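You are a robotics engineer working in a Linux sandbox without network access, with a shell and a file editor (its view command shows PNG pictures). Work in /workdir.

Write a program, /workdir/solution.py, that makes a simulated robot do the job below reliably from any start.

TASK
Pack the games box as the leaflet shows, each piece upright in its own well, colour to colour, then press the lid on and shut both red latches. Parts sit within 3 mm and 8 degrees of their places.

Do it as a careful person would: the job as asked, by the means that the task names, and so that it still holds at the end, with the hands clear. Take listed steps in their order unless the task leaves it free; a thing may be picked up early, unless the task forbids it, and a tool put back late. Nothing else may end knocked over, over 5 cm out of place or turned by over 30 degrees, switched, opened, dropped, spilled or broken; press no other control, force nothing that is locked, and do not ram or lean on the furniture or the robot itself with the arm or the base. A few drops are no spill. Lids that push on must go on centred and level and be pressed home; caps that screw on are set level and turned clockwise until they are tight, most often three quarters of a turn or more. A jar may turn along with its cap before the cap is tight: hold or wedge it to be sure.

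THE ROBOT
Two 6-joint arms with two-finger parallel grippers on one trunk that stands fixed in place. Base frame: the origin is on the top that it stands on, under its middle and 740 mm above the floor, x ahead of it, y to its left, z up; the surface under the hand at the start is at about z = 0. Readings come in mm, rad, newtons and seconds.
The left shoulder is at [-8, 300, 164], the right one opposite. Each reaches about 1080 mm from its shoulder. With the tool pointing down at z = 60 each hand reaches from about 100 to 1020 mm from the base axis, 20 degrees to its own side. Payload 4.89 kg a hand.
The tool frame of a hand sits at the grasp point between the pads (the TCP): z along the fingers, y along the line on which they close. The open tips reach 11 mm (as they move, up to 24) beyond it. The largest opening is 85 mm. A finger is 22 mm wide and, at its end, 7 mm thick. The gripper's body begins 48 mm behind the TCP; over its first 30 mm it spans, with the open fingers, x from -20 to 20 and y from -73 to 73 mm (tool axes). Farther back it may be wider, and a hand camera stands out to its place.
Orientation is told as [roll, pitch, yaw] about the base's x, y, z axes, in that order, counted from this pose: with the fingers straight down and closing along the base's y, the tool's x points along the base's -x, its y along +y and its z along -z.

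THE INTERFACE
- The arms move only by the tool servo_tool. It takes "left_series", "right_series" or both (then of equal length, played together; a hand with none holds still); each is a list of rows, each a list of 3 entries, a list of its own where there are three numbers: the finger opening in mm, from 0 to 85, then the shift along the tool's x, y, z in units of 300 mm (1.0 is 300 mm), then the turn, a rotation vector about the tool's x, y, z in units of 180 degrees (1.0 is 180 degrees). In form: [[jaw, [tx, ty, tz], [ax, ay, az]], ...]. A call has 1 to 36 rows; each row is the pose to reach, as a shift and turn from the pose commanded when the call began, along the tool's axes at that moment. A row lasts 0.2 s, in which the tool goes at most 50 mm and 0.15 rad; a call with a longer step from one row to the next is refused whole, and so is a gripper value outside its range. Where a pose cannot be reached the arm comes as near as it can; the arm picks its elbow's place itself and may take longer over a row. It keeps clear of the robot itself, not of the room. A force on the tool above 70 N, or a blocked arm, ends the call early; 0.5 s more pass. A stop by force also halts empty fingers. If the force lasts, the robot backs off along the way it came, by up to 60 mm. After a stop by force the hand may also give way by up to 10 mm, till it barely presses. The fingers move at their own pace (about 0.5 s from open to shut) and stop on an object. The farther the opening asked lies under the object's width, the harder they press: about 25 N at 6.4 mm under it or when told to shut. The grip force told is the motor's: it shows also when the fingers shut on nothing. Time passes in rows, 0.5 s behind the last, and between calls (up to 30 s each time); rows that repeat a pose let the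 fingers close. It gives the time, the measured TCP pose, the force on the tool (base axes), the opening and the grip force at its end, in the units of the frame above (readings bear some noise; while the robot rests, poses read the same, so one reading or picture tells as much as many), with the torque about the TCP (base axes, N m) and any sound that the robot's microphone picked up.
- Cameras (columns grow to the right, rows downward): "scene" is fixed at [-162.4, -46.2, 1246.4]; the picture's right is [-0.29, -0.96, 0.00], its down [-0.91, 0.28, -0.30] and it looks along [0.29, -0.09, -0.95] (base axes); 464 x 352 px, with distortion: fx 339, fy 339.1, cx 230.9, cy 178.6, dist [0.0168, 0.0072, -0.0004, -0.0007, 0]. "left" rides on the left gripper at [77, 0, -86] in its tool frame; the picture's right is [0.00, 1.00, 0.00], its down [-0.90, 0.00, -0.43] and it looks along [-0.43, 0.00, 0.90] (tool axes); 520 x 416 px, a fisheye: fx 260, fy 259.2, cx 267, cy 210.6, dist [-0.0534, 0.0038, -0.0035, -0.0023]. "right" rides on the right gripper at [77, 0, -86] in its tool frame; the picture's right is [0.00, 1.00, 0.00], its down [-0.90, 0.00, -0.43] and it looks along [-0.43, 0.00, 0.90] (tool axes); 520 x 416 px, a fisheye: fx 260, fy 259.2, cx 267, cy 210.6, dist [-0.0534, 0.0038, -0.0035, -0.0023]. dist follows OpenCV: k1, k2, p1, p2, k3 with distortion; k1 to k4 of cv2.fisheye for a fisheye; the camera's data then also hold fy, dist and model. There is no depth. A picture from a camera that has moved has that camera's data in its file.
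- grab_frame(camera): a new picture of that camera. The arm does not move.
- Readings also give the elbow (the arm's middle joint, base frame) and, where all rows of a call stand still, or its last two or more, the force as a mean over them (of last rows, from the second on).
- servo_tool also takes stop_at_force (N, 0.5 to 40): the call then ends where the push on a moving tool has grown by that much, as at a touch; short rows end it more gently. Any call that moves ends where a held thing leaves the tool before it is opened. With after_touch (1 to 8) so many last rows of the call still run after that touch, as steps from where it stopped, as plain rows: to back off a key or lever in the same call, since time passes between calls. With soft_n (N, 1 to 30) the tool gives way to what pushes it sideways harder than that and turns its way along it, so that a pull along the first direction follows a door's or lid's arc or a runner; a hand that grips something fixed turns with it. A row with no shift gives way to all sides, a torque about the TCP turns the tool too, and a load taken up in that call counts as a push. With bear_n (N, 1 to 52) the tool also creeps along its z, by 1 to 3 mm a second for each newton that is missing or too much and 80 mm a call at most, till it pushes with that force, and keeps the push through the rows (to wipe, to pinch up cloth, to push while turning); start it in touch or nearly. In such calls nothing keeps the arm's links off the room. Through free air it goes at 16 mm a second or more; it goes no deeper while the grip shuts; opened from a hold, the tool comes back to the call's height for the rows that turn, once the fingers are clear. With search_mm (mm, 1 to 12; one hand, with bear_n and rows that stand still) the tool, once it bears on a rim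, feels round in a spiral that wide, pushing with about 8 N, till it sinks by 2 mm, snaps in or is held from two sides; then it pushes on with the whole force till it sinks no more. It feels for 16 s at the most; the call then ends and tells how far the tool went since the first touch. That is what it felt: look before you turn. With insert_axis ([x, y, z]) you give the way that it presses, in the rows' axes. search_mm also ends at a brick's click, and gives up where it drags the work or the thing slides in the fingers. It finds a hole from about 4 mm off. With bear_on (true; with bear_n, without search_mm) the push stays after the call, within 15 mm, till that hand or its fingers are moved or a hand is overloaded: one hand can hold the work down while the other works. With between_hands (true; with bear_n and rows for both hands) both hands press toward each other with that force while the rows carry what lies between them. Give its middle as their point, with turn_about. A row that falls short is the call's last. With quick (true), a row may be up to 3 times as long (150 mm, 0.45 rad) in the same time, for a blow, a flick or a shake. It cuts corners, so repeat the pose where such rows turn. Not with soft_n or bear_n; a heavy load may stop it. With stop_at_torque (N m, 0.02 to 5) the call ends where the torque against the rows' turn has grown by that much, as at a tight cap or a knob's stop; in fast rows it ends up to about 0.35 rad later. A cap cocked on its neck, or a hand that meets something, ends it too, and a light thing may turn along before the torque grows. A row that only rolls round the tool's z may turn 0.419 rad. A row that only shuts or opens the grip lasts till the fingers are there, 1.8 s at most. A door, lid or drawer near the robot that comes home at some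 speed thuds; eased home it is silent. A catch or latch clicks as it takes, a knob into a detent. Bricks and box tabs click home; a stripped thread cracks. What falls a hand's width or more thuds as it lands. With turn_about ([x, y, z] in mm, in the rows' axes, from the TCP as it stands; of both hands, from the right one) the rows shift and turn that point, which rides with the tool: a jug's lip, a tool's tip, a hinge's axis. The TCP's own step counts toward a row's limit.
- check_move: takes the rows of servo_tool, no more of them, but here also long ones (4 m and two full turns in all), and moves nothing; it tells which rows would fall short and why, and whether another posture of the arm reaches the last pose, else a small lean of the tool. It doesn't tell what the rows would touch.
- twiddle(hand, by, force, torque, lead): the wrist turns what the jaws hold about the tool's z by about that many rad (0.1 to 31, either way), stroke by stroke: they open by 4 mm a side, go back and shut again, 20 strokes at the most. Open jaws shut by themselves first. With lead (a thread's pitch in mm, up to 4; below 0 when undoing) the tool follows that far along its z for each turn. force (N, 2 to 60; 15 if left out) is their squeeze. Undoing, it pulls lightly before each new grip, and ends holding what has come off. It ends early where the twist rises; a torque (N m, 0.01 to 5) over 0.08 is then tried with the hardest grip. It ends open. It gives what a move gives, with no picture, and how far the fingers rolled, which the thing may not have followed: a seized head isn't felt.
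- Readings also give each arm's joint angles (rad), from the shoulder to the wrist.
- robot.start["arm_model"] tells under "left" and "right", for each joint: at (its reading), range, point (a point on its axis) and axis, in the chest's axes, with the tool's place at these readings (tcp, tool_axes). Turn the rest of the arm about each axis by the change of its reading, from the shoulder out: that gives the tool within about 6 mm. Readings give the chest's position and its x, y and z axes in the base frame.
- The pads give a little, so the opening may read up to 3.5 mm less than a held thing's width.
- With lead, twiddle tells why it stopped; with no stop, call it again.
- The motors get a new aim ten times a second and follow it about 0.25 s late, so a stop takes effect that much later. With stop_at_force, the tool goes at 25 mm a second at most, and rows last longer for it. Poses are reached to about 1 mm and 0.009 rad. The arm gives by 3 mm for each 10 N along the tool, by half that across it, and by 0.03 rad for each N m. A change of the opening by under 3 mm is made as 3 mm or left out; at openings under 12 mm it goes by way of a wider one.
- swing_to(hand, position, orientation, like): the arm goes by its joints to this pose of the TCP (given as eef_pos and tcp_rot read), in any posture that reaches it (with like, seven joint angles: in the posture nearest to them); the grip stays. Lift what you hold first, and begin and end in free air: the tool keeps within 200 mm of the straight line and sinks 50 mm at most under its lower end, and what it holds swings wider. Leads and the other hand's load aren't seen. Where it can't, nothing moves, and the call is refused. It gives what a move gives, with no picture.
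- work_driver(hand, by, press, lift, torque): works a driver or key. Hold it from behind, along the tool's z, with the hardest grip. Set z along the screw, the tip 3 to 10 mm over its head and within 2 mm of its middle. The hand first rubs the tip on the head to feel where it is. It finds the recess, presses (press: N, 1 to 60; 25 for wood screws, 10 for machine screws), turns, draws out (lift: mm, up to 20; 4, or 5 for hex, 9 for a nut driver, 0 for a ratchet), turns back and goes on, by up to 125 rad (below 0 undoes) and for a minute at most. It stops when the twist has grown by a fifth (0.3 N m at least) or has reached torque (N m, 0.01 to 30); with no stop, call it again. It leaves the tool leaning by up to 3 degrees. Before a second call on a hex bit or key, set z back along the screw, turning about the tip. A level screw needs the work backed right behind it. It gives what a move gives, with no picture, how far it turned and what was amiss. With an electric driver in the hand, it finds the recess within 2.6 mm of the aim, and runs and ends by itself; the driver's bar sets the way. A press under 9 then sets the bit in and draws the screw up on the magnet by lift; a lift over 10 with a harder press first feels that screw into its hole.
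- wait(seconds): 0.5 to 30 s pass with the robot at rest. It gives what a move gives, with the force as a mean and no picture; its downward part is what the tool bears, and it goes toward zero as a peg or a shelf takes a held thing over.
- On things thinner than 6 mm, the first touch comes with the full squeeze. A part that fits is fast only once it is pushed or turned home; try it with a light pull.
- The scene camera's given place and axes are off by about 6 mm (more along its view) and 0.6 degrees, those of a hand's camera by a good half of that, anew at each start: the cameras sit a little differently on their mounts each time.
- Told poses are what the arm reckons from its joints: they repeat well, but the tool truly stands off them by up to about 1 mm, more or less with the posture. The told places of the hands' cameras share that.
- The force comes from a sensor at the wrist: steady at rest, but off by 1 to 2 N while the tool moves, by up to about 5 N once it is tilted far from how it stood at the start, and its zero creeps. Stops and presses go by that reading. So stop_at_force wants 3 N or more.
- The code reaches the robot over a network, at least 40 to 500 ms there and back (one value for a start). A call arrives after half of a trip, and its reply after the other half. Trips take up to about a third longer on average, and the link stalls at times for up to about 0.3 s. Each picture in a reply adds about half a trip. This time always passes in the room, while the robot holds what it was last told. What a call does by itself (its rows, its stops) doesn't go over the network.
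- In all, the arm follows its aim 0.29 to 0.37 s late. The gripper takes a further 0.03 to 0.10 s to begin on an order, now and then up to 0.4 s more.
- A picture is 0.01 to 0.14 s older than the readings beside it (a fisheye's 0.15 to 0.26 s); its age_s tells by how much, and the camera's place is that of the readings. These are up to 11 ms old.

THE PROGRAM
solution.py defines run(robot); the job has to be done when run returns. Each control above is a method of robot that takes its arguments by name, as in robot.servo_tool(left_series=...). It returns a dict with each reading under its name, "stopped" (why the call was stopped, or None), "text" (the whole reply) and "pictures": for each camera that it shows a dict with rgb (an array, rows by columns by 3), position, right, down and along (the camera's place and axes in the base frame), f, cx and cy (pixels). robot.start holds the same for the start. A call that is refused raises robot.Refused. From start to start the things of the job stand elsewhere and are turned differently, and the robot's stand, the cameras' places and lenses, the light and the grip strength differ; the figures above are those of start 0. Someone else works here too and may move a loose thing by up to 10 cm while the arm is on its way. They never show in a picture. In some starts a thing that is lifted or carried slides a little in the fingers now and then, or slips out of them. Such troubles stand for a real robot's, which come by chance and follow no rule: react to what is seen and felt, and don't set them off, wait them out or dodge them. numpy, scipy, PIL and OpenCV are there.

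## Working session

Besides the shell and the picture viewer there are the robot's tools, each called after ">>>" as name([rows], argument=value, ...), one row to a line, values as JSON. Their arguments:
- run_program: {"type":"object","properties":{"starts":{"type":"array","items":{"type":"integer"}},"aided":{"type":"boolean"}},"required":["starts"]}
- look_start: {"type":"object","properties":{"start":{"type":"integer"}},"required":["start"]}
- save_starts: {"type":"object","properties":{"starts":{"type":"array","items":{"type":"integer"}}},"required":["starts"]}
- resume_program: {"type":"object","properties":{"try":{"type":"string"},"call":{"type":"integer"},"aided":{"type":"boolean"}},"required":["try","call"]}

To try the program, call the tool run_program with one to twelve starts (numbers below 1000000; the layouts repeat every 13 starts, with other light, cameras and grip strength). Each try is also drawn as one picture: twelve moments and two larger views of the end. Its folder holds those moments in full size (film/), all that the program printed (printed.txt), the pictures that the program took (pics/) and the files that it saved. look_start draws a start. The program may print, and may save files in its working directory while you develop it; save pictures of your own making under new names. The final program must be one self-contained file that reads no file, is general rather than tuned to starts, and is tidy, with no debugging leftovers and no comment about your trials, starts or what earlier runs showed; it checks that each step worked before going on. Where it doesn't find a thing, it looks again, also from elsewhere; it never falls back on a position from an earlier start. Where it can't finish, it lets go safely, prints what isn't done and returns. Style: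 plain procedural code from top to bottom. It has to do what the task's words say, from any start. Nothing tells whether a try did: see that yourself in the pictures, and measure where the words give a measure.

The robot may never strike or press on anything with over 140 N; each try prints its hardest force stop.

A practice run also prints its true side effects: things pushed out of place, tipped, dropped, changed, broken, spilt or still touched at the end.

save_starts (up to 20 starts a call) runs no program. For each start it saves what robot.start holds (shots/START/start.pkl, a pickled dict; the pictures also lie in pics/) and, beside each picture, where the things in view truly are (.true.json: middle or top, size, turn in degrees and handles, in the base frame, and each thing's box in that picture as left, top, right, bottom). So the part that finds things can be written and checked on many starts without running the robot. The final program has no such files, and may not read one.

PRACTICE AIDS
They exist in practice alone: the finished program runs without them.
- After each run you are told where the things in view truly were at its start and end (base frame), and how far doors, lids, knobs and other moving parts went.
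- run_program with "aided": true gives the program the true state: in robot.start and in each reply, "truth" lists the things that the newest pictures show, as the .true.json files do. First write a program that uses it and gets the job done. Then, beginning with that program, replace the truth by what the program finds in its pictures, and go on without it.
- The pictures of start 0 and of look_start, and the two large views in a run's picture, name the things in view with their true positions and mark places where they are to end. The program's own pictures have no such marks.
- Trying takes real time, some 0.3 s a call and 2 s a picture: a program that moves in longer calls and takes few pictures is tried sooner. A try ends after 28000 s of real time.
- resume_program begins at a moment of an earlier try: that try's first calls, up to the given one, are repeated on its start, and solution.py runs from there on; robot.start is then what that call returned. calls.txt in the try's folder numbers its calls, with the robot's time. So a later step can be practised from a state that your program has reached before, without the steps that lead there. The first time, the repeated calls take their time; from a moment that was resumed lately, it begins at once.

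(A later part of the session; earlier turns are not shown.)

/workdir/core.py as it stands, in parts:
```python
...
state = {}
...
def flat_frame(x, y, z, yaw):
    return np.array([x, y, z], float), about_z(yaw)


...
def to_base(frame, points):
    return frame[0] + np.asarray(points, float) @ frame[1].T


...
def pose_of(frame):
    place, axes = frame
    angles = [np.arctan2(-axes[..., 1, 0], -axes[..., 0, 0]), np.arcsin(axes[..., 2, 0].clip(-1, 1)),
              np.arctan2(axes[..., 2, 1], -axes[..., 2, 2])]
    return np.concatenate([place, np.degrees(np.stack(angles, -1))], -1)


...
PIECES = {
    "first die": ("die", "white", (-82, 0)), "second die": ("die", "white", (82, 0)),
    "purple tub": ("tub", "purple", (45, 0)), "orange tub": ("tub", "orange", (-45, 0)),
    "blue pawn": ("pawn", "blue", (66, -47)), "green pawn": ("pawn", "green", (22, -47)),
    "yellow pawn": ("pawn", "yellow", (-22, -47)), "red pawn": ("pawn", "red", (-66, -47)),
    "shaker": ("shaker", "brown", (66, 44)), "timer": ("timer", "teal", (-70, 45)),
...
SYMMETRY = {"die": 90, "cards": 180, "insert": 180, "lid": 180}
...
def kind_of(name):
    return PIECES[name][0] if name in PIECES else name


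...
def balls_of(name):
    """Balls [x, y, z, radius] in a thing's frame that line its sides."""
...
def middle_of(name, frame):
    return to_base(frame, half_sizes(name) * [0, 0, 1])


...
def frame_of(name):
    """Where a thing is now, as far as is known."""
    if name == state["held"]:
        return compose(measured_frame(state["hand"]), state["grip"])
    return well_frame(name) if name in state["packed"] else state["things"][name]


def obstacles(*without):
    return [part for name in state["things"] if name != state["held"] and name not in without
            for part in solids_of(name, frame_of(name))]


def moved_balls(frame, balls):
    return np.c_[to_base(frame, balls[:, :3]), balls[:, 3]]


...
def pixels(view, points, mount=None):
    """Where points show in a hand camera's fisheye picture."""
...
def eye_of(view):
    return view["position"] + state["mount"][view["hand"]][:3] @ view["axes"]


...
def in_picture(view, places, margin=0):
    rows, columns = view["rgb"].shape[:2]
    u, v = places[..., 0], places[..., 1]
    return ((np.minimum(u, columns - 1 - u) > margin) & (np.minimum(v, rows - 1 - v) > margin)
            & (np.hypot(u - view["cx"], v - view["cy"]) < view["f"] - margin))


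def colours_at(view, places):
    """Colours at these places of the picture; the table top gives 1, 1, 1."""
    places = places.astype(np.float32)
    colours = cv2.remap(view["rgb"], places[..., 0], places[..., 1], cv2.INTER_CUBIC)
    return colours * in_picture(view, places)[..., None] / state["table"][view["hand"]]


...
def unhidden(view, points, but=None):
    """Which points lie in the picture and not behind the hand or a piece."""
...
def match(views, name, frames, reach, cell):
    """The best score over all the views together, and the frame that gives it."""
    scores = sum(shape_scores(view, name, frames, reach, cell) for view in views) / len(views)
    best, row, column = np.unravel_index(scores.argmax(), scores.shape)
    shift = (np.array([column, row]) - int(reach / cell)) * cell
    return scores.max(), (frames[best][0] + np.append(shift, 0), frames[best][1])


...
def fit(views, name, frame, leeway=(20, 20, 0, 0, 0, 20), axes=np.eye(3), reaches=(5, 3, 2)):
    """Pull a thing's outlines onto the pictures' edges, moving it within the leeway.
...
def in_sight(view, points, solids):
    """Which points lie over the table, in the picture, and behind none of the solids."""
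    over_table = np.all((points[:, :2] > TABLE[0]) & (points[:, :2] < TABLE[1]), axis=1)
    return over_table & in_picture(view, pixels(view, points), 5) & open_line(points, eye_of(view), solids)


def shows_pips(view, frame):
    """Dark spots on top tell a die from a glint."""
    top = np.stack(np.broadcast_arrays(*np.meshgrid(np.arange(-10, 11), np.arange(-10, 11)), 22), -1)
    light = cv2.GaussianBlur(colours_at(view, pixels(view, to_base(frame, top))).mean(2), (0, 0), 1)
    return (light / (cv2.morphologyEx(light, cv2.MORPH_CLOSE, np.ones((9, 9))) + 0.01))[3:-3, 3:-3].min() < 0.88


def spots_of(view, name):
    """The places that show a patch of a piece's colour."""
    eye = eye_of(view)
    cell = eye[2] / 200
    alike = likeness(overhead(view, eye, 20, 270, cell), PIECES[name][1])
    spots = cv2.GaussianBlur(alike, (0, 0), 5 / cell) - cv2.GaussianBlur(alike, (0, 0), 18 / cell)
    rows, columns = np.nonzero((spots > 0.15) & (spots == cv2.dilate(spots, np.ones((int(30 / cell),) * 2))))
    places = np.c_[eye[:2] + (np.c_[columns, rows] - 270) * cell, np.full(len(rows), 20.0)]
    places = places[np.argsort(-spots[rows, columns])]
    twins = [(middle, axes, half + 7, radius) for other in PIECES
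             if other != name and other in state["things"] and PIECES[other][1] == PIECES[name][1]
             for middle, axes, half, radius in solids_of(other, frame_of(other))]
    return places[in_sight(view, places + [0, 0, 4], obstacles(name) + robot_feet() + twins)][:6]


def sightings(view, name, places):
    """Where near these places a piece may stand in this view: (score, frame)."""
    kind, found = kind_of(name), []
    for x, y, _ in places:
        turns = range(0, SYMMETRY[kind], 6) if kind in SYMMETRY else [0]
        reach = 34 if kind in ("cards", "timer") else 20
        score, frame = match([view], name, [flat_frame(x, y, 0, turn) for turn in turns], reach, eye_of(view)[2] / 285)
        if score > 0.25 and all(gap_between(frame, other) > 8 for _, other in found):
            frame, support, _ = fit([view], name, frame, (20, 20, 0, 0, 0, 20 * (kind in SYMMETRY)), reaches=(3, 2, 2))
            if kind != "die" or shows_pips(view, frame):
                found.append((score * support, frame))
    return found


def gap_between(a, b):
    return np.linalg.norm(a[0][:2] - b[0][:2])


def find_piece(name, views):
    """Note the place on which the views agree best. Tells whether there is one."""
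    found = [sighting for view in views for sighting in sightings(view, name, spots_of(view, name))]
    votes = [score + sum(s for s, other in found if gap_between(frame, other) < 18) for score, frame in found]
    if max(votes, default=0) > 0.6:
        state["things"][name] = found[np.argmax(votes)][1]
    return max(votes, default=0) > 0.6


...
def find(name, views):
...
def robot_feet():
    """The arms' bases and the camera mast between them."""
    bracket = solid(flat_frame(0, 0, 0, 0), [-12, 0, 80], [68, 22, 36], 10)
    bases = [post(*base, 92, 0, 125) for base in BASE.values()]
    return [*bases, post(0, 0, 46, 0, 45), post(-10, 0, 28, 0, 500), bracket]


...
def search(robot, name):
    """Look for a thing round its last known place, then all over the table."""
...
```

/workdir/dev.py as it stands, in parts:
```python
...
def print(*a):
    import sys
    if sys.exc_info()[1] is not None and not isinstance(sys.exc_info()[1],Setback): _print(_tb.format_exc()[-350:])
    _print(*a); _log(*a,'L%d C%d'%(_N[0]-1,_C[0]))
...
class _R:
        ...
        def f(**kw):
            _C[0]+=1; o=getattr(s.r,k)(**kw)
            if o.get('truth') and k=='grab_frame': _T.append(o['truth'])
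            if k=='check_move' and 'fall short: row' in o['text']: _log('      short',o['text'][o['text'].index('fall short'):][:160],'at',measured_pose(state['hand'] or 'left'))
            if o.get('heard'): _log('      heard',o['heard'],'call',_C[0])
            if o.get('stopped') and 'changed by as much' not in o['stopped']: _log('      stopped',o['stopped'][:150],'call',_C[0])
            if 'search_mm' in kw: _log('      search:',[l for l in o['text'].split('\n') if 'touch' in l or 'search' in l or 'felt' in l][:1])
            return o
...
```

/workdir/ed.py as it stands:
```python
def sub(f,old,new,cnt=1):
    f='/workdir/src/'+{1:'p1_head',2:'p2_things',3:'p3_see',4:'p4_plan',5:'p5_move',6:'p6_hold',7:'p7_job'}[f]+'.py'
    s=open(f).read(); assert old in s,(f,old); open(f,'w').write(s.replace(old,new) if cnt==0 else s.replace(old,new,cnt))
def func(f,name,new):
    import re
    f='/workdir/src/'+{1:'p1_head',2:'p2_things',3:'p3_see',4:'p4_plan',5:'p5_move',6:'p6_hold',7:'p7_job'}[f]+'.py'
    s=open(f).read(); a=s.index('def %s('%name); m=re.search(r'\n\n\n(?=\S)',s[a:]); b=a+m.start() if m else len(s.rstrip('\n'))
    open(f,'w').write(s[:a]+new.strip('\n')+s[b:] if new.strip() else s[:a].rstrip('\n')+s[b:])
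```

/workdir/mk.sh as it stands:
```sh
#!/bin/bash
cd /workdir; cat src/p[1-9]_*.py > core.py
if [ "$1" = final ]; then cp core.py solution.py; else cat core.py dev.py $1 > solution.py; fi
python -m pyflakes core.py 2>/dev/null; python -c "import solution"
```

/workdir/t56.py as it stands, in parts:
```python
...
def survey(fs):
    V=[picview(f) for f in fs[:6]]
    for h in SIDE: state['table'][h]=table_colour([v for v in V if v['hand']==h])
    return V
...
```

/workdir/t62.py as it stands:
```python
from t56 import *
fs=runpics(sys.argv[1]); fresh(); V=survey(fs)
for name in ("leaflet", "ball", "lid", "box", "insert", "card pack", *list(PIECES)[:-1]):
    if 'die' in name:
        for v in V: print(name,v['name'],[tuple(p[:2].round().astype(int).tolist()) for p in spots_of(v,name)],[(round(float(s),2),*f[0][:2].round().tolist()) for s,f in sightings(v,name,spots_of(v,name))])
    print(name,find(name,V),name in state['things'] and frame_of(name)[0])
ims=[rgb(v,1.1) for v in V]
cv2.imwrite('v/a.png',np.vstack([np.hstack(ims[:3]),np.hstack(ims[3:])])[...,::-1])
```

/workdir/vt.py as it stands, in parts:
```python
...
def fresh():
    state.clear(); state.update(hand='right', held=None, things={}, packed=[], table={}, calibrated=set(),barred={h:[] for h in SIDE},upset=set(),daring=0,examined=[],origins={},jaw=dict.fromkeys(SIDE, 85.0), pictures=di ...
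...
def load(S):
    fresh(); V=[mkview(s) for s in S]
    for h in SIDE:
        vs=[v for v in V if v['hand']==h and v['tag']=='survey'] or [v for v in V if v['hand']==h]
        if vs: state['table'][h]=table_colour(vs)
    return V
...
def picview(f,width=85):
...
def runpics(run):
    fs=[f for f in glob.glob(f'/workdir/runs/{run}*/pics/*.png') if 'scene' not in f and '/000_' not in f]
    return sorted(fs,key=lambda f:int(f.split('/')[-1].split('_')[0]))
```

View /workdir/v/a.png

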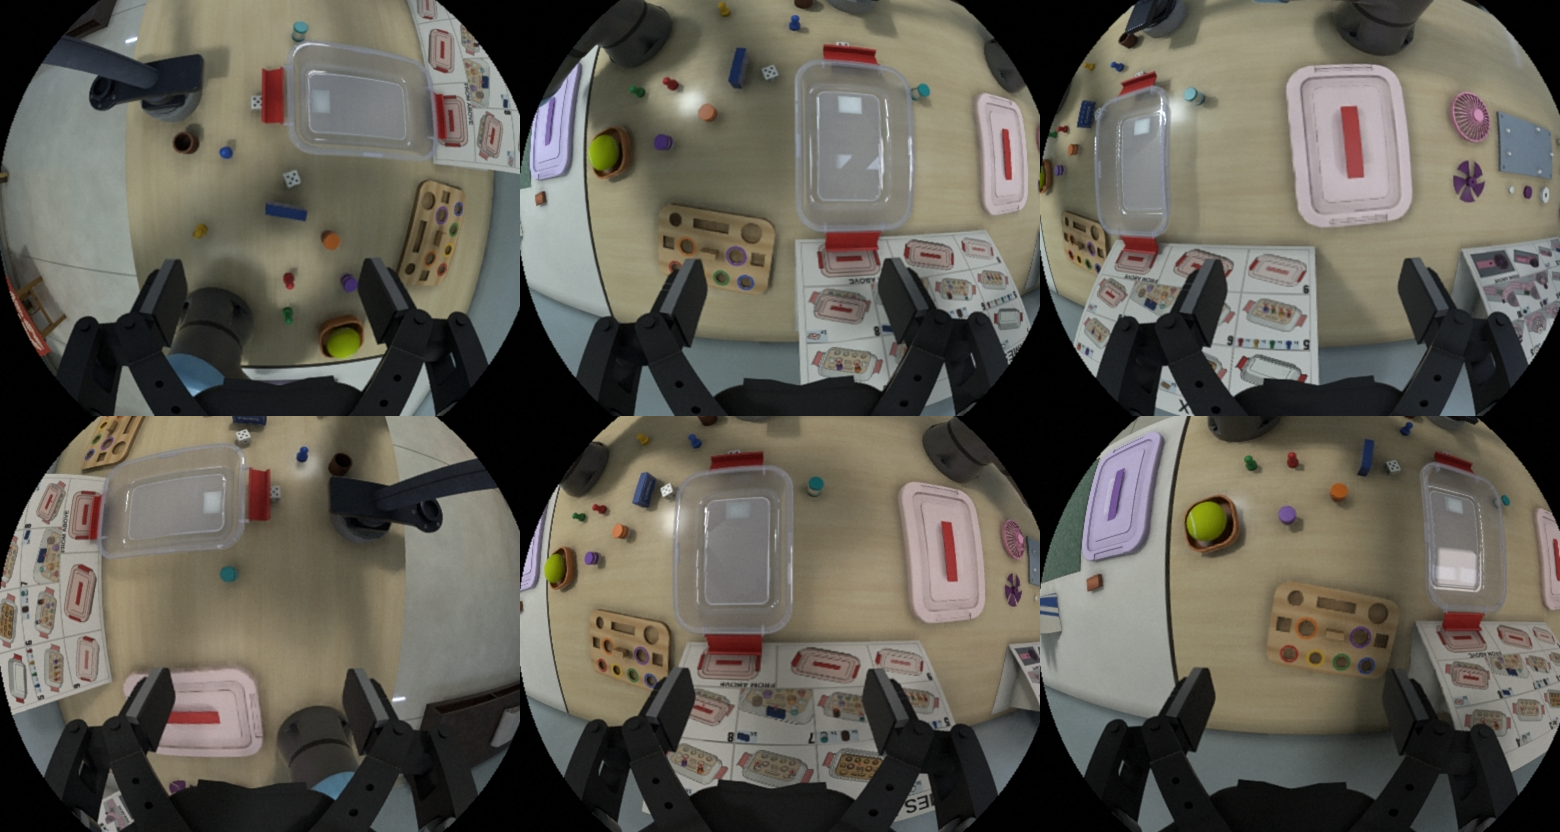

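```bash
cd /workdir && cat > t63.py <<'E'
from t57 import *
def one(run):
    cv2.setNumThreads(1)
    fresh(); V=survey(runpics(run+'/../'+run)); out={}
    for name in ("leaflet", "ball", "lid", "box", "insert"): find(name,V)
    base=dict(state['things'])
    for name in ("card pack", *list(PIECES)[:-1]):
        kind=kind_of(name); rec=[]
        for i,view in enumerate(V):
            found=[]
            for x, y, _ in spots_of(view,name):
                turns = range(0, SYMMETRY[kind], 6) if kind in SYMMETRY else [0]
                reach = 34 if kind in ("cards", "timer") else 20
                score, frame = match([view], name, [flat_frame(x, y, 0, turn) for turn in turns], reach, eye_of(view)[2] / 285)
                if score > 0.25 and all(gap_between(frame, other) > 8 for _, other in found):
                    frame, support, e = fit([view], name, frame, (20, 20, 0, 0, 0, 20 * (kind in SYMMETRY)), reaches=(3, 2, 2))
                    if kind != "die" or shows_pips(view, frame):
                        found.append((score * support, frame))
                        mid=middle_of(name,frame)[None]
                        vis=[bool(unhidden(w,mid,name)[0] and in_sight(w,mid,obstacles(name)+robot_feet())[0]) for w in V]
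                        rec.append(dict(view=i,score=score,support=support,n=len(e[0][0]),w=e[0][3].sum(),frame=frame,vis=vis,dist=[np.linalg.norm(eye_of(w)-mid) for w in V]))
        found=[(r['score']*r['support'],r['frame']) for r in rec]
        votes = [score + sum(s for s, other in found if gap_between(frame, other) < 18) for score, frame in found]
        if max(votes, default=0) > 0.6: state["things"][name] = found[np.argmax(votes)][1]
        out[name]=rec
    return run,out,dict(state['things']),base
if __name__=='__main__':
    R=pickle.load(open('/tmp/R.pkl','rb'))
    with Pool(2) as p: D=p.map(one,[r[0] for r in R],1)
    pickle.dump(D,open('/tmp/D.pkl','wb'))
E
export OMP_NUM_THREADS=1 OPENBLAS_NUM_THREADS=1; time python t63.py
```

```text
Still running in the background as job /tmp/bash_jobs.1000/7a5ed3827dd7 (pid 12796).
```

```bash
cd /workdir; ps aux | grep t63 | head; cat /tmp/bash_jobs.1000/7a5ed3827dd7/std*
```

```text
agent    13022  0.0  0.0   4320  2680 ?        S    03:10   0:00 grep t63
```

```bash
cd /workdir && cat > t64.py <<'E'
from vt import *
D=pickle.load(open('/tmp/D.pkl','rb'))
lay=lambda run:int(run.split('start')[1])%13
key=lambda n:'die' if 'die' in n else n
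TR={}
for L in range(13):
    ds=[d for d in D if lay(d[0])==L]
    for n in PIECES:
        P=np.array([d[2][m][0][:2] for d in ds for m in PIECES if key(m)==key(n) and m in d[2]])
        cnt=(np.linalg.norm(P[:,None]-P,axis=2)<20).sum(1); out=[]
        for i in np.argsort(-cnt):
            if all(np.linalg.norm(P[i]-o)>30 for o in out): out.append(np.median(P[np.linalg.norm(P-P[i],axis=1)<20],0))
        TR[L,key(n)]=np.array(out[:2 if 'die' in n else 1])
TR[8,'die']=np.array([[198,-149],[145,-28.]])
def err(run,n,f): return np.linalg.norm(TR[lay(run),key(n)]-f[0][:2],axis=1).min()
if __name__=='__main__':
    for run,out,th,base in D:
        for n in PIECES:
            if n not in th: print(run,lay(run),n,'missing',TR[lay(run),key(n)].round().tolist())
            elif err(run,n,th[n])>15: print(run,lay(run),n,'wrong',th[n][0][:2].round(),TR[lay(run),key(n)].round().tolist())
    print({k:v.round().tolist() for k,v in TR.items() if k[1]=='die'})
E
python t64.py
```

```text
020_start18 5 timer missing [[-27.0, -222.0]]
020_start21 8 second die wrong [ 351. -301.] [[198.0, -149.0], [145.0, -28.0]]
025_start18 5 timer missing [[-27.0, -222.0]]
029_start31 5 timer missing [[-27.0, -222.0]]
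035_start31 5 timer missing [[-27.0, -222.0]]
035_start34 8 second die missing [[198.0, -149.0], [145.0, -28.0]]
047_start44 5 blue pawn wrong [92. 90.] [[108.0, 90.0]]
047_start44 5 timer missing [[-27.0, -222.0]]
049_start70 5 timer missing [[-27.0, -222.0]]
054_start114 10 timer missing [[15.0, -233.0]]
054_start122 5 timer missing [[-27.0, -222.0]]
057_start200 5 timer missing [[-27.0, -222.0]]
057_start203 8 second die wrong [516. 503.] [[198.0, -149.0], [145.0, -28.0]]
057_start211 3 orange tub wrong [ 36. -94.] [[26.0, -110.0]]
{(0, 'die'): [[38.0, -158.0], [224.0, -392.0]], (1, 'die'): [[235.0, -138.0], [87.0, -297.0]], (2, 'die'): [[391.0, 204.0], [3.0, -244.0]], (3, 'die'): [[363.0, -147.0], [262.0, -390.0]], (4, 'die'): [[97.0, 136.0], [30.0, -134.0]], (5, 'die'): [[362.0, -182.0], [141.0, -38.0]], (6, 'die'): [[366.0, -221.0], [181.0, -253.0]], (7, 'die'): [[209.0, -103.0], [296.0, -215.0]], (8, 'die'): [[198.0, -149.0], [145.0, -28.0]], (9, 'die'): [[421.0, -17.0], [189.0, -343.0]], (10, 'die'): [[429.0, -91.0], [158.0, -18.0]], (11, 'die'): [[268.0, -133.0], [282.0, -270.0]], (12, 'die'): [[148.0, -141.0], [225.0, -265.0]]}
```

```bash
cd /workdir && cat > t65.py <<'E'
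from t64 import *
def table(vote,show=6):
    Tt,Ff=[],[]
    for run,out,th,base in D:
        for n,rec in out.items():
            if n=='first die': continue
            rec=[r for r in rec if r['frame'][0][1]<470]
            v=[(vote(r,[o for o in rec if gap_between(o['frame'],r['frame'])<18]),err(run,n,r['frame']),r) for r in rec]
            t=max([x[0] for x in v if x[1]<25],default=0); f=max([x for x in v if x[1]>=25],key=lambda x:x[0],default=(0,0,None))
            Tt.append((t,run,n,f[0])); Ff.append((f[0],run,n,t,f[2] and (f[2]['frame'][0][:2].round().tolist(),f[2]['view'],round(float(f[2]['score']),2),round(float(f[2]['support']),2),f[2]['n'],sum(f[2]['vis']))))
    Tt.sort(); Ff.sort(key=lambda x:-x[0])
    print('true low',[('%.2f'%t,r[4:],n,'%.2f'%f) for t,r,n,f in Tt if n!='timer'][:show*2])
    print('timer low',['%.2f'%t for t,r,n,f in Tt if n=='timer'][:14])
    for f,r,n,t,i in Ff[:show]: print('  false %.2f'%f,r,n,'true %.2f'%t,i)
    print('  beaten',[(r,n,'%.2f<%.2f'%(t,f)) for t,r,n,f in Tt if f>t])
S=lambda r:r['score']*r['support']
if __name__=='__main__':
    table(lambda r,c:S(r)+sum(map(S,c)))
    S2=lambda r:r['score']*(r['support'] if r['w']>=5 or r['n']>=12 else 0.7)
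    print(); table(lambda r,c:S2(r)+sum(map(S2,c))-0.15*sum(v and d<600 and i not in [o['view'] for o in c] for i,(v,d) in enumerate(zip(r['vis'],r['dist']))))
    for run,out,th,base in D:
        if lay(run)==8: print(run,[(r['view'],'%.2f %.2f n%d w%.1f'%(r['score'],r['support'],r['n'],r['w']),sum(r['vis'])) for r in out['second die'] if np.linalg.norm(r['frame'][0][:2]-[145,-28])<20])
E
python t65.py
```

```text
true low [('0.00', 'start203', 'second die', '0.68'), ('0.50', 'start34', 'second die', '0.51'), ('0.98', 'start47', 'second die', '0.91'), ('0.99', 'start21', 'second die', '1.02'), ('1.04', 'start112', 'second die', '0.71'), ('1.15', 'start125', 'second die', '0.78'), ('1.19', 'start34', 'second die', '0.52'), ('1.29', 'start121', 'second die', '0.62'), ('1.29', 'start21', 'second die', '1.02'), ('1.35', 'start68', 'purple tub', '0.00'), ('1.38', 'start60', 'second die', '0.86'), ('1.38', 'start50', 'blue pawn', '0.00')]
timer low ['0.43', '0.46', '0.48', '0.51', '0.52', '0.53', '0.55', '0.55', '0.58', '0.61', '0.61', '0.71', '0.72', '0.73']
  false 1.30 029_start31 orange tub true 5.98 ([543.0, -170.0], 4, 0.48, 0.78, 23, 6)
  false 1.20 047_start43 orange tub true 3.97 ([503.0, -172.0], 4, 0.41, 0.71, 24, 6)
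  false 1.20 047_start43 second die true 1.52 ([14.0, -157.0], 2, 0.6, 1.0, 13, 2)
  false 1.19 057_start201 orange tub true 5.74 ([556.0, -251.0], 1, 0.48, 0.71, 21, 5)
  false 1.18 054_start115 orange tub true 5.31 ([427.0, -155.0], 0, 0.38, 0.77, 22, 6)
  false 1.17 049_start71 orange tub true 5.56 ([557.0, -248.0], 1, 0.45, 0.71, 21, 4)
  beaten [('057_start203', 'second die', '0.00<0.68'), ('035_start34', 'second die', '0.50<0.51'), ('020_start21', 'second die', '0.99<1.02')]

true low [('0.00', 'start203', 'second die', '0.91'), ('0.25', 'start34', 'second die', '0.80'), ('0.98', 'start47', 'second die', '0.81'), ('0.99', 'start21', 'second die', '0.77'), ('1.04', 'start112', 'second die', '0.74'), ('1.15', 'start125', 'second die', '0.78'), ('1.19', 'start34', 'second die', '0.79'), ('1.20', 'start68', 'purple tub', '0.00'), ('1.23', 'start50', 'blue pawn', '0.00'), ('1.29', 'start121', 'second die', '0.79'), ('1.29', 'start21', 'second die', '0.98'), ('1.37', 'start43', 'second die', '0.90')]
timer low ['0.43', '0.46', '0.48', '0.51', '0.52', '0.53', '0.55', '0.55', '0.56', '0.58', '0.61', '0.61', '0.70', '0.72']
  false 1.24 025_start13 orange tub true 4.37 ([445.0, -237.0], 0, 0.38, 0.75, 24, 6)
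  false 1.19 057_start201 orange tub true 5.74 ([556.0, -251.0], 1, 0.48, 0.71, 21, 5)
  false 1.19 051_start104 orange tub true 4.42 ([453.0, -232.0], 0, 0.36, 0.71, 24, 6)
  false 1.17 049_start71 orange tub true 5.56 ([557.0, -248.0], 1, 0.45, 0.71, 21, 4)
  false 1.15 029_start31 orange tub true 5.98 ([543.0, -170.0], 4, 0.48, 0.78, 23, 6)
  false 1.10 051_start105 second die true 2.79 ([-29.0, 284.0], 3, 0.55, 1.0, 6, 0)
  beaten [('057_start203', 'second die', '0.00<0.91'), ('035_start34', 'second die', '0.25<0.80')]
020_start21 [(0, '0.54 0.00 n16 w4.7', 2), (3, '0.58 0.85 n13 w10.8', 2)]
025_start21 [(0, '0.57 0.73 n15 w13.0', 2), (3, '0.57 0.77 n13 w9.9', 2)]
029_start34 [(0, '0.51 0.54 n24 w12.8', 4), (3, '0.50 0.92 n13 w11.3', 2)]
035_start34 [(0, '0.50 0.50 n24 w11.5', 4), (3, '0.51 0.00 n15 w4.0', 2)]
047_start47 [(0, '0.53 0.00 n21 w3.6', 2), (3, '0.53 0.92 n13 w11.2', 2)]
048_start60 [(0, '0.58 0.73 n11 w9.0', 0), (3, '0.53 0.91 n11 w10.0', 0)]
051_start112 [(0, '0.51 0.00 n16 w3.0', 2), (3, '0.56 0.92 n13 w11.5', 2)]
054_start125 [(0, '0.52 0.56 n16 w10.6', 2), (3, '0.49 0.87 n15 w11.8', 2)]
057_start203 [(0, '0.54 0.00 n17 w4.0', 2), (3, '0.54 0.00 n18 w2.8', 2)]
```

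```bash
cd /workdir && cat > t66.py <<'E'
from t64 import *
from t56 import survey
rows=[]; tiles=[]
for run,out,th,base in D:
    fresh(); V=survey(runpics(run+'/../'+run))
    for r in out['first die']+[r for r in out['second die'] if all(gap_between(r['frame'],o['frame'])>3 or o['view']!=r['view'] for o in out['first die'])]:
        view,frame=V[r['view']],r['frame']
        top = np.stack(np.broadcast_arrays(*np.meshgrid(np.arange(-14, 15), np.arange(-14, 15)), 22), -1)
        rows.append(dict(r,run=run,true=err(run,'first die',frame)<20,patch=colours_at(view, pixels(view, to_base(frame, top)))))
pickle.dump(rows,open('/tmp/rows.pkl','wb'))
E
time python t66.py; cat > t67.py <<'E'
from vt import *
rows=pickle.load(open('/tmp/rows.pkl','rb'))
def feat(r):
    c=r['patch'][4:-4,4:-4]; light=cv2.GaussianBlur(c.mean(2),(0,0),1)
    cl=cv2.morphologyEx(light, cv2.MORPH_CLOSE, np.ones((9, 9)))
    return (light/(cl+.01))[3:-3,3:-3].min(), cl[3:-3,3:-3].mean(), r['score']*r['support'], r['dist'][r['view']]
for t in (True,False):
    A=np.array([feat(r) for r in rows if r['true']==t and r['score']*r['support']>(0.25 if not t else -1)]); print(t,len(A)); print(np.percentile(A,[1,5,25,50,75,95,99],axis=0))
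F=sorted([r for r in rows if not r['true']],key=lambda r:-r['score']*r['support'])[:60]
Tt=[r for r in rows if r['true'] and int(r['run'].split('start')[1])%13==8 and r['frame'][0][0]<170][:20]+[r for r in rows if r['true']][::37][:20]
tl=[cv2.resize(np.clip(r['patch']*130,0,255).astype(np.uint8),(66,66),interpolation=cv2.INTER_CUBIC) for r in F+Tt]
while len(tl)%20: tl.append(tl[0]*0)
cv2.imwrite('v/a.png',np.vstack([np.hstack(tl[i:i+20]) for i in range(0,len(tl),20)])[...,::-1])
E
python t67.py
```

```text
True 1043
[[  0.39   0.8    0.15 412.83]
 [  0.45   0.9    0.29 417.8 ]
 [  0.57   1.09   0.43 438.28]
 [  0.67   1.29   0.52 476.24]
 [  0.76   1.52   0.63 524.05]
 [  0.85   1.72   0.8  639.67]
 [  0.88   1.87   0.91 705.92]]
False 355
[[  0.2    0.52   0.25 439.02]
 [  0.63   0.55   0.25 464.85]
 [  0.71   0.64   0.29 476.9 ]
 [  0.75   0.71   0.33 484.24]
 [  0.8    0.79   0.39 492.76]
 [  0.86   1.22   0.49 597.74]
 [  0.88   1.44   0.54 695.77]]
real	0m30.734s
user	0m48.600s
sys	0m1.484s
```

View /workdir/v/a.png

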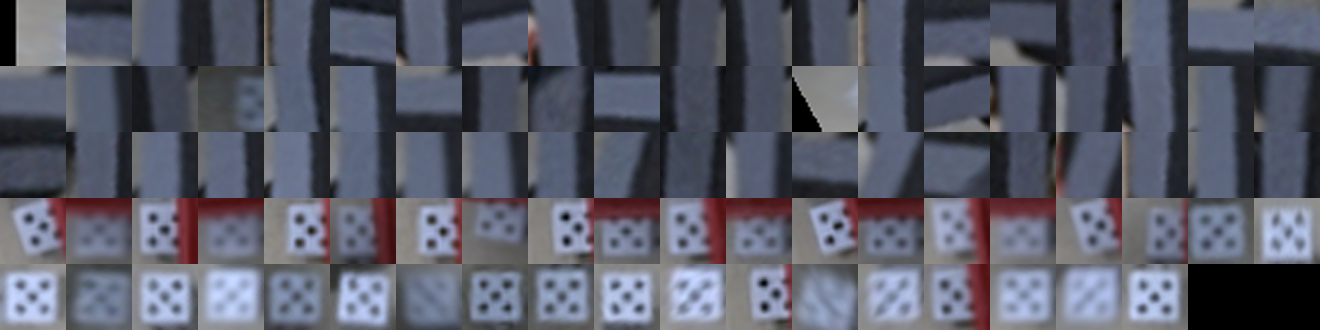

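```bash
cd /workdir && cat > t68.py <<'E'
from t64 import *
from t56 import survey
def gap(view,p):
    eye=eye_of(view); balls=view['balls']; ray=(p-eye)/np.linalg.norm(p-eye)
    ahead=(balls[:,:3]-eye)@ray; aside=np.sqrt(np.maximum(((balls[:, :3] - eye) ** 2).sum(1) - ahead ** 2, 0))
    return np.where(ahead>0,aside-balls[:,3],99).min()
G={True:[],False:[]}; rest=[]
for run,out,th,base in D:
    fresh(); V=survey(runpics(run+'/../'+run))
    for n,rec in out.items():
        for r in rec:
            r['gap']=gap(V[r['view']],r['frame'][0]+[0,0,20]); r['edge']=not in_picture(V[r['view']],pixels(V[r['view']],r['frame'][0]+[0,0,20]),8)
            if n=='second die' and r['score']*r['support']>.2: G[bool(err(run,n,r['frame'])<20)].append(r['gap'])
pickle.dump(D,open('/tmp/D.pkl','wb'))
for t in G: print(t,len(G[t]),np.percentile(G[t],[0,1,5,25,50,75,90,95,99]))
E
python t68.py; python - <<'E'
from t65 import *
for run,out,th,base in D:
    for n in out: out[n]=[r for r in out[n] if r['gap']>3]
table(lambda r,c:S(r)+sum(map(S,c)),14)
S2=lambda r:r['score']*max(r['support'],0.5)
print();table(lambda r,c:S2(r)+sum(map(S2,c)),8)
E
```

```text
True 416 [ 7.92  8.82 16.56 37.23 56.26 58.25 76.89 77.25 77.5 ]
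False 470 [-3.23 -2.37 -1.72 -0.56  0.64  2.68 36.54 56.55 77.29]
true low [('0.00', 'start203', 'second die', '0.60'), ('0.50', 'start34', 'second die', '0.51'), ('0.98', 'start47', 'second die', '0.81'), ('0.99', 'start21', 'second die', '0.30'), ('1.03', 'start68', 'blue pawn', '0.00'), ('1.04', 'start112', 'second die', '0.31'), ('1.15', 'start125', 'second die', '0.36'), ('1.18', 'start16', 'blue pawn', '0.00'), ('1.19', 'start34', 'second die', '0.52'), ('1.22', 'start16', 'blue pawn', '0.00'), ('1.26', 'start55', 'blue pawn', '0.00'), ('1.29', 'start121', 'second die', '0.44'), ('1.29', 'start21', 'second die', '0.53'), ('1.33', 'start107', 'blue pawn', '0.00'), ('1.33', 'start42', 'blue pawn', '0.00'), ('1.35', 'start68', 'purple tub', '0.00'), ('1.36', 'start120', 'blue pawn', '0.00'), ('1.38', 'start60', 'second die', '0.44'), ('1.38', 'start50', 'blue pawn', '0.00'), ('1.40', 'start29', 'blue pawn', '0.00'), ('1.40', 'start48', 'green pawn', '0.00'), ('1.43', 'start211', 'blue pawn', '0.00'), ('1.43', 'start108', 'second die', '0.41'), ('1.51', 'start29', 'blue pawn', '0.00'), ('1.52', 'start43', 'second die', '1.20'), ('1.52', 'start30', 'card pack', '0.29'), ('1.52', 'start30', 'second die', '0.34'), ('1.53', 'start209', 'second die', '0.29')]
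timer low ['0.43', '0.46', '0.48', '0.51', '0.52', '0.53', '0.55', '0.55', '0.58', '0.61', '0.61', '0.71', '0.72', '0.73']
  false 1.30 029_start31 orange tub true 5.98 ([543.0, -170.0], 4, 0.48, 0.78, 23, 6)
  false 1.20 047_start43 orange tub true 3.97 ([503.0, -172.0], 4, 0.41, 0.71, 24, 6)
  false 1.20 047_start43 second die true 1.52 ([14.0, -157.0], 2, 0.6, 1.0, 13, 2)
  false 1.19 057_start201 orange tub true 5.74 ([556.0, -251.0], 1, 0.48, 0.71, 21, 5)
  false 1.18 054_start115 orange tub true 5.31 ([427.0, -155.0], 0, 0.38, 0.77, 22, 6)
  false 1.17 049_start71 orange tub true 5.56 ([557.0, -248.0], 1, 0.45, 0.71, 21, 4)
  false 1.17 048_start56 orange tub true 4.06 ([500.0, -167.0], 4, 0.36, 0.67, 24, 6)
  false 1.16 035_start31 orange tub true 5.91 ([543.0, -171.0], 4, 0.46, 0.7, 23, 6)
  false 1.15 049_start69 orange tub true 4.16 ([502.0, -178.0], 4, 0.35, 0.71, 24, 6)
  false 1.14 051_start102 orange tub true 5.46 ([424.0, -156.0], 0, 0.38, 0.86, 22, 6)
  false 1.14 047_start44 orange tub true 5.52 ([540.0, -175.0], 4, 0.42, 0.61, 23, 6)
  false 1.12 049_start67 orange tub true 5.18 ([513.0, -178.0], 3, 0.32, 0.61, 28, 6)
  false 1.11 054_start117 orange tub true 3.89 ([449.0, -231.0], 0, 0.43, 0.71, 24, 6)
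  false 1.10 049_start64 orange tub true 4.74 ([434.0, -153.0], 0, 0.42, 0.77, 22, 6)
  beaten [('057_start203', 'second die', '0.00<0.60'), ('035_start34', 'second die', '0.50<0.51')]

true low [('0.76', 'start34', 'second die', '0.66'), ('0.81', 'start203', 'second die', '0.60'), ('1.03', 'start68', 'blue pawn', '0.00'), ('1.15', 'start125', 'second die', '0.43'), ('1.18', 'start16', 'blue pawn', '0.00'), ('1.19', 'start34', 'second die', '0.52'), ('1.22', 'start16', 'blue pawn', '0.00'), ('1.24', 'start47', 'second die', '0.81'), ('1.26', 'start21', 'second die', '0.39'), ('1.26', 'start55', 'blue pawn', '0.00'), ('1.29', 'start121', 'second die', '0.55'), ('1.29', 'start21', 'second die', '0.53'), ('1.30', 'start112', 'second die', '0.36'), ('1.33', 'start107', 'blue pawn', '0.00'), ('1.33', 'start42', 'blue pawn', '0.00'), ('1.35', 'start68', 'purple tub', '0.00')]
timer low ['0.43', '0.46', '0.48', '0.51', '0.52', '0.53', '0.55', '0.55', '0.58', '0.61', '0.61', '0.73', '0.74', '0.75']
  false 1.46 047_start43 orange tub true 3.97 ([451.0, -191.0], 5, 0.3, 0.94, 16, 6)
  false 1.45 029_start31 orange tub true 5.98 ([543.0, -170.0], 4, 0.48, 0.78, 23, 6)
  false 1.35 051_start110 orange tub true 5.65 ([564.0, -259.0], 1, 0.38, 0.76, 21, 5)
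  false 1.29 049_start71 orange tub true 5.56 ([557.0, -248.0], 1, 0.45, 0.71, 21, 4)
  false 1.29 057_start201 orange tub true 5.74 ([556.0, -251.0], 1, 0.48, 0.71, 21, 5)
  false 1.26 049_start69 orange tub true 4.16 ([447.0, -186.0], 1, 0.35, 1.0, 15, 6)
  false 1.23 035_start31 orange tub true 5.91 ([543.0, -171.0], 4, 0.46, 0.7, 23, 6)
  false 1.23 047_start44 orange tub true 5.52 ([540.0, -175.0], 4, 0.42, 0.61, 23, 6)
  beaten []
```

```bash
cd /workdir && python - <<'E'
from t65 import *
for floor in (0,0.5):
  S2=lambda r:r['score']*max(r['support'],floor)
  res={}
  for run,out,th,base in D:
    for n,rec in out.items():
        rec=[r for r in rec if r['gap']>5 and not (r['edge'] and 'die' in n)]
        for r in rec:
            v=S2(r)+sum(S2(o) for o in rec if gap_between(o['frame'],r['frame'])<18)
            res.setdefault((n,bool(err(run,n,r['frame'])<25)),{}).setdefault(run,[]).append((round(float(v),2),r['frame'][0][:2].round().astype(int).tolist()))
  for n in PIECES:
    f=sorted([max(x) for x in res.get((n,False),{}).values()])[::-1][:4]; t=sorted([max(x)[0] for x in res[n,True].values()])
    print(floor,n,len(t),t[:3],'F',f)
E
```

```text
0 first die 115 [2.08, 2.1, 2.26] F [(0.72, [-8, -44]), (0.68, [502, -62]), (0.66, [199, 6]), (0.64, [493, -26])]
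0 second die 115 [0.0, 0.5, 0.98] F [(0.87, [496, 28]), (0.81, [548, -199]), (0.72, [202, 10]), (0.72, [-8, -44])]
0 purple tub 115 [1.35, 1.61, 1.61] F []
0 orange tub 115 [2.7, 2.88, 3.01] F [(1.3, [543, -170]), (1.2, [503, -172]), (1.19, [556, -251]), (1.18, [427, -155])]
0 blue pawn 115 [1.03, 1.18, 1.22] F [(0.91, [206, -201]), (0.69, [165, -188]), (0.3, [328, -40])]
0 green pawn 115 [1.4, 1.6, 1.67] F []
0 yellow pawn 115 [2.47, 2.68, 3.08] F [(0.96, [495, -138]), (0.94, [500, -182]), (0.94, [500, -188]), (0.92, [502, -184])]
0 red pawn 115 [2.54, 2.7, 3.02] F [(0.6, [337, -157]), (0.54, [460, 229]), (0.54, [139, 153]), (0.4, [473, 230])]
0 shaker 115 [1.92, 2.08, 2.1] F [(0.73, [135, -251]), (0.54, [456, -194]), (0.52, [458, -188]), (0.47, [456, -191])]
0 timer 115 [0.43, 0.46, 0.48] F [(0.19, [236, -235])]
0 card pack 115 [1.52, 1.54, 1.59] F [(0.61, [-32, -286]), (0.52, [215, -218]), (0.52, [129, 73]), (0.52, [124, 72])]
0.5 first die 115 [2.08, 2.1, 2.34] F [(0.84, [490, 221]), (0.76, [583, -536]), (0.72, [502, -62]), (0.72, [-8, -44])]
0.5 second die 115 [0.76, 0.81, 1.0] F [(0.93, [496, 28]), (0.91, [486, 176]), (0.84, [490, 221]), (0.81, [548, -199])]
0.5 purple tub 115 [1.35, 1.61, 1.61] F []
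0.5 orange tub 115 [2.7, 2.88, 3.01] F [(1.46, [451, -191]), (1.45, [543, -170]), (1.35, [564, -259]), (1.29, [557, -248])]
0.5 blue pawn 115 [1.03, 1.18, 1.22] F [(0.91, [206, -201]), (0.69, [165, -188]), (0.47, [279, -46])]
0.5 green pawn 115 [1.69, 1.75, 1.81] F []
0.5 yellow pawn 115 [2.47, 2.68, 3.08] F [(1.18, [492, -157]), (1.17, [500, -182]), (1.13, [495, -154]), (1.1, [499, -140])]
0.5 red pawn 115 [2.54, 2.7, 3.02] F [(0.6, [337, -157]), (0.54, [460, 229]), (0.54, [139, 153]), (0.46, [329, -148])]
0.5 shaker 115 [1.92, 2.08, 2.1] F [(0.73, [135, -251]), (0.54, [456, -194]), (0.52, [458, -188]), (0.5, [26, -115])]
0.5 timer 115 [0.43, 0.46, 0.48] F [(0.26, [236, -235])]
0.5 card pack 115 [1.52, 1.54, 1.59] F [(0.95, [76, -116]), (0.94, [299, -119]), (0.94, [148, -58]), (0.89, [342, -123])]
```

```bash
cd /workdir && python - <<'E'
from ed import *
func(3,'unhidden','''
def seen_past(view, points, balls):
    """Which points lie behind none of the balls."""
    eye = eye_of(view)
    rays = points - eye
    lengths = np.linalg.norm(rays, axis=1, keepdims=True)
    ahead = (rays / lengths) @ (balls[:, :3] - eye).T
    aside = np.sqrt(np.maximum(((balls[:, :3] - eye) ** 2).sum(1) - ahead ** 2, 0))
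    return ~((aside < balls[:, 3] + 0.008 * ahead) & (ahead > 0) & (ahead < lengths + 0.5 * balls[:, 3])).any(1)


def unhidden(view, points, but=None):
    """Which points lie in the picture and not behind the hand or a piece."""
    pieces = [moved_balls(frame_of(name), balls_of(name)) for name in PIECES if name in state["things"] and name != but]
    return seen_past(view, points, np.vstack([view["balls"], *pieces])) & in_picture(view, pixels(view, points), 5)
''')
sub(3,'''    """The places that show a patch of a piece's colour."""''','''    """The places that show a patch of a piece's colour, apart from those on the hand itself."""''')
sub(3,'''    places = places[np.argsort(-spots[rows, columns])]
''','''    places = places[np.argsort(-spots[rows, columns])]
    places = places[seen_past(view, places, view["balls"] + [0, 0, 0, 4])]
''')
func(3,'shows_pips','''
def shows_pips(view, frame):
    """Dark spots on top tell a die from a glint."""
    top = np.stack(np.broadcast_arrays(*np.meshgrid(np.arange(-10, 11), np.arange(-10, 11)), 22), -1)
    places = pixels(view, to_base(frame, top))
    light = cv2.GaussianBlur(colours_at(view, places).mean(2), (0, 0), 1)
    dips = light / (cv2.morphologyEx(light, cv2.MORPH_CLOSE, np.ones((9, 9))) + 0.01)
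    return in_picture(view, places, 2).all() and dips[3:-3, 3:-3].min() < 0.88
''')
sub(3,'def sightings(view, name, places):','def sightings(view, name, places, least_support=0):')
sub(3,'found.append((score * support, frame))','found.append((score * max(support, least_support), frame))')
sub(3,'sightings(view, name, spots_of(view, name))]','sightings(view, name, spots_of(view, name), 0.5)]')
sub(7,'''    for name in ("leaflet", "ball", "lid", "box", "insert", "card pack", *list(PIECES)[:-1]):
        find(name, views)
    for name in ("leaflet", "lid", "box", "insert", *PIECES):
        if name not in state["things"]:
            search(robot, name)
''','''    find("ball", views)
    for name in ("leaflet", "lid", "box", "insert", "card pack", *list(PIECES)[:-1]):
        if not find(name, views):
            search(robot, name)
''')
E
./mk.sh; python t62.py 057_start203 | grep -v "_left\|_right"; python - <<'E'
from vt import *
for run in ('057_start201','057_start202','057_start207'):
    fs=runpics(run); fresh(); P=[pose_of(picview(f)['tool']) for f in fs]
    k=[i for i in range(12,len(P)) if abs(P[i][2]-220)<4][0]
    print(run,[(i,fs[i].split('/')[-1][:-4],P[i][:4].round().astype(int).tolist()) for i in range(k-2,k+7)])
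E
```

```text
leaflet True [475.5 102.    0. ]
ball True [ 307.44 -462.6     0.  ]
lid True [299.44 369.5    0.  ]
box True [317.65 -22.96   0.  ]
insert True [ 492.34 -259.29    0.  ]
card pack True [ 186.69 -205.53    0.  ]
first die True [ 198.37 -149.78    0.  ]
second die True [138.77 -26.46   0.  ]
purple tub True [ 303.65 -329.45    0.  ]
orange tub True [ 262.23 -252.78    0.  ]
blue pawn True [  93.42 -107.73    0.  ]
green pawn True [ 195.97 -397.9     0.  ]
yellow pawn True [  47.35 -236.99    0.  ]
red pawn True [ 195.73 -327.44    0.  ]
shaker True [ 30.27 -90.66   0.  ]
timer True [217.89 108.92   0.  ]
057_start201 [(22, '195_right', [262, 181, 104, -164]), (23, '199_right', [92, 22, 88, -165]), (24, '216_right', [126, -19, 220, -45]), (25, '224_left', [277, 160, 136, -141]), (26, '228_left', [321, 131, 135, -21]), (27, '233_left', [349, 206, 134, -21]), (28, '237_left', [298, 215, 135, 99]), (29, '244_left', [157, 80, 101, 180]), (30, '248_left', [133, 105, 99, -90])]
057_start202 [(13, '104_right', [311, 266, 180, 80]), (14, '109_right', [208, -99, 81, 71]), (15, '127_right', [229, -50, 219, 72]), (16, '132_right', [151, -85, 71, -90]), (17, '136_right', [121, -117, 70, 0]), (18, '141_right', [153, -150, 70, 90]), (19, '145_right', [185, -117, 70, -180]), (20, '150_right', [151, -117, 82, 155]), (21, '167_right', [385, 207, 100, -10])]
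057_start207 [(16, '132_right', [269, 202, 100, 91]), (17, '136_right', [228, -261, 83, 88]), (18, '150_right', [230, -210, 220, 88]), (19, '157_right', [236, -144, 70, -105]), (20, '161_right', [196, -167, 70, -15]), (21, '166_right', [220, -207, 69, 75]), (22, '170_right', [259, -184, 70, 165]), (23, '175_right', [228, -176, 82, -177]), (24, '189_right', [272, 38, 100, -89])]
```

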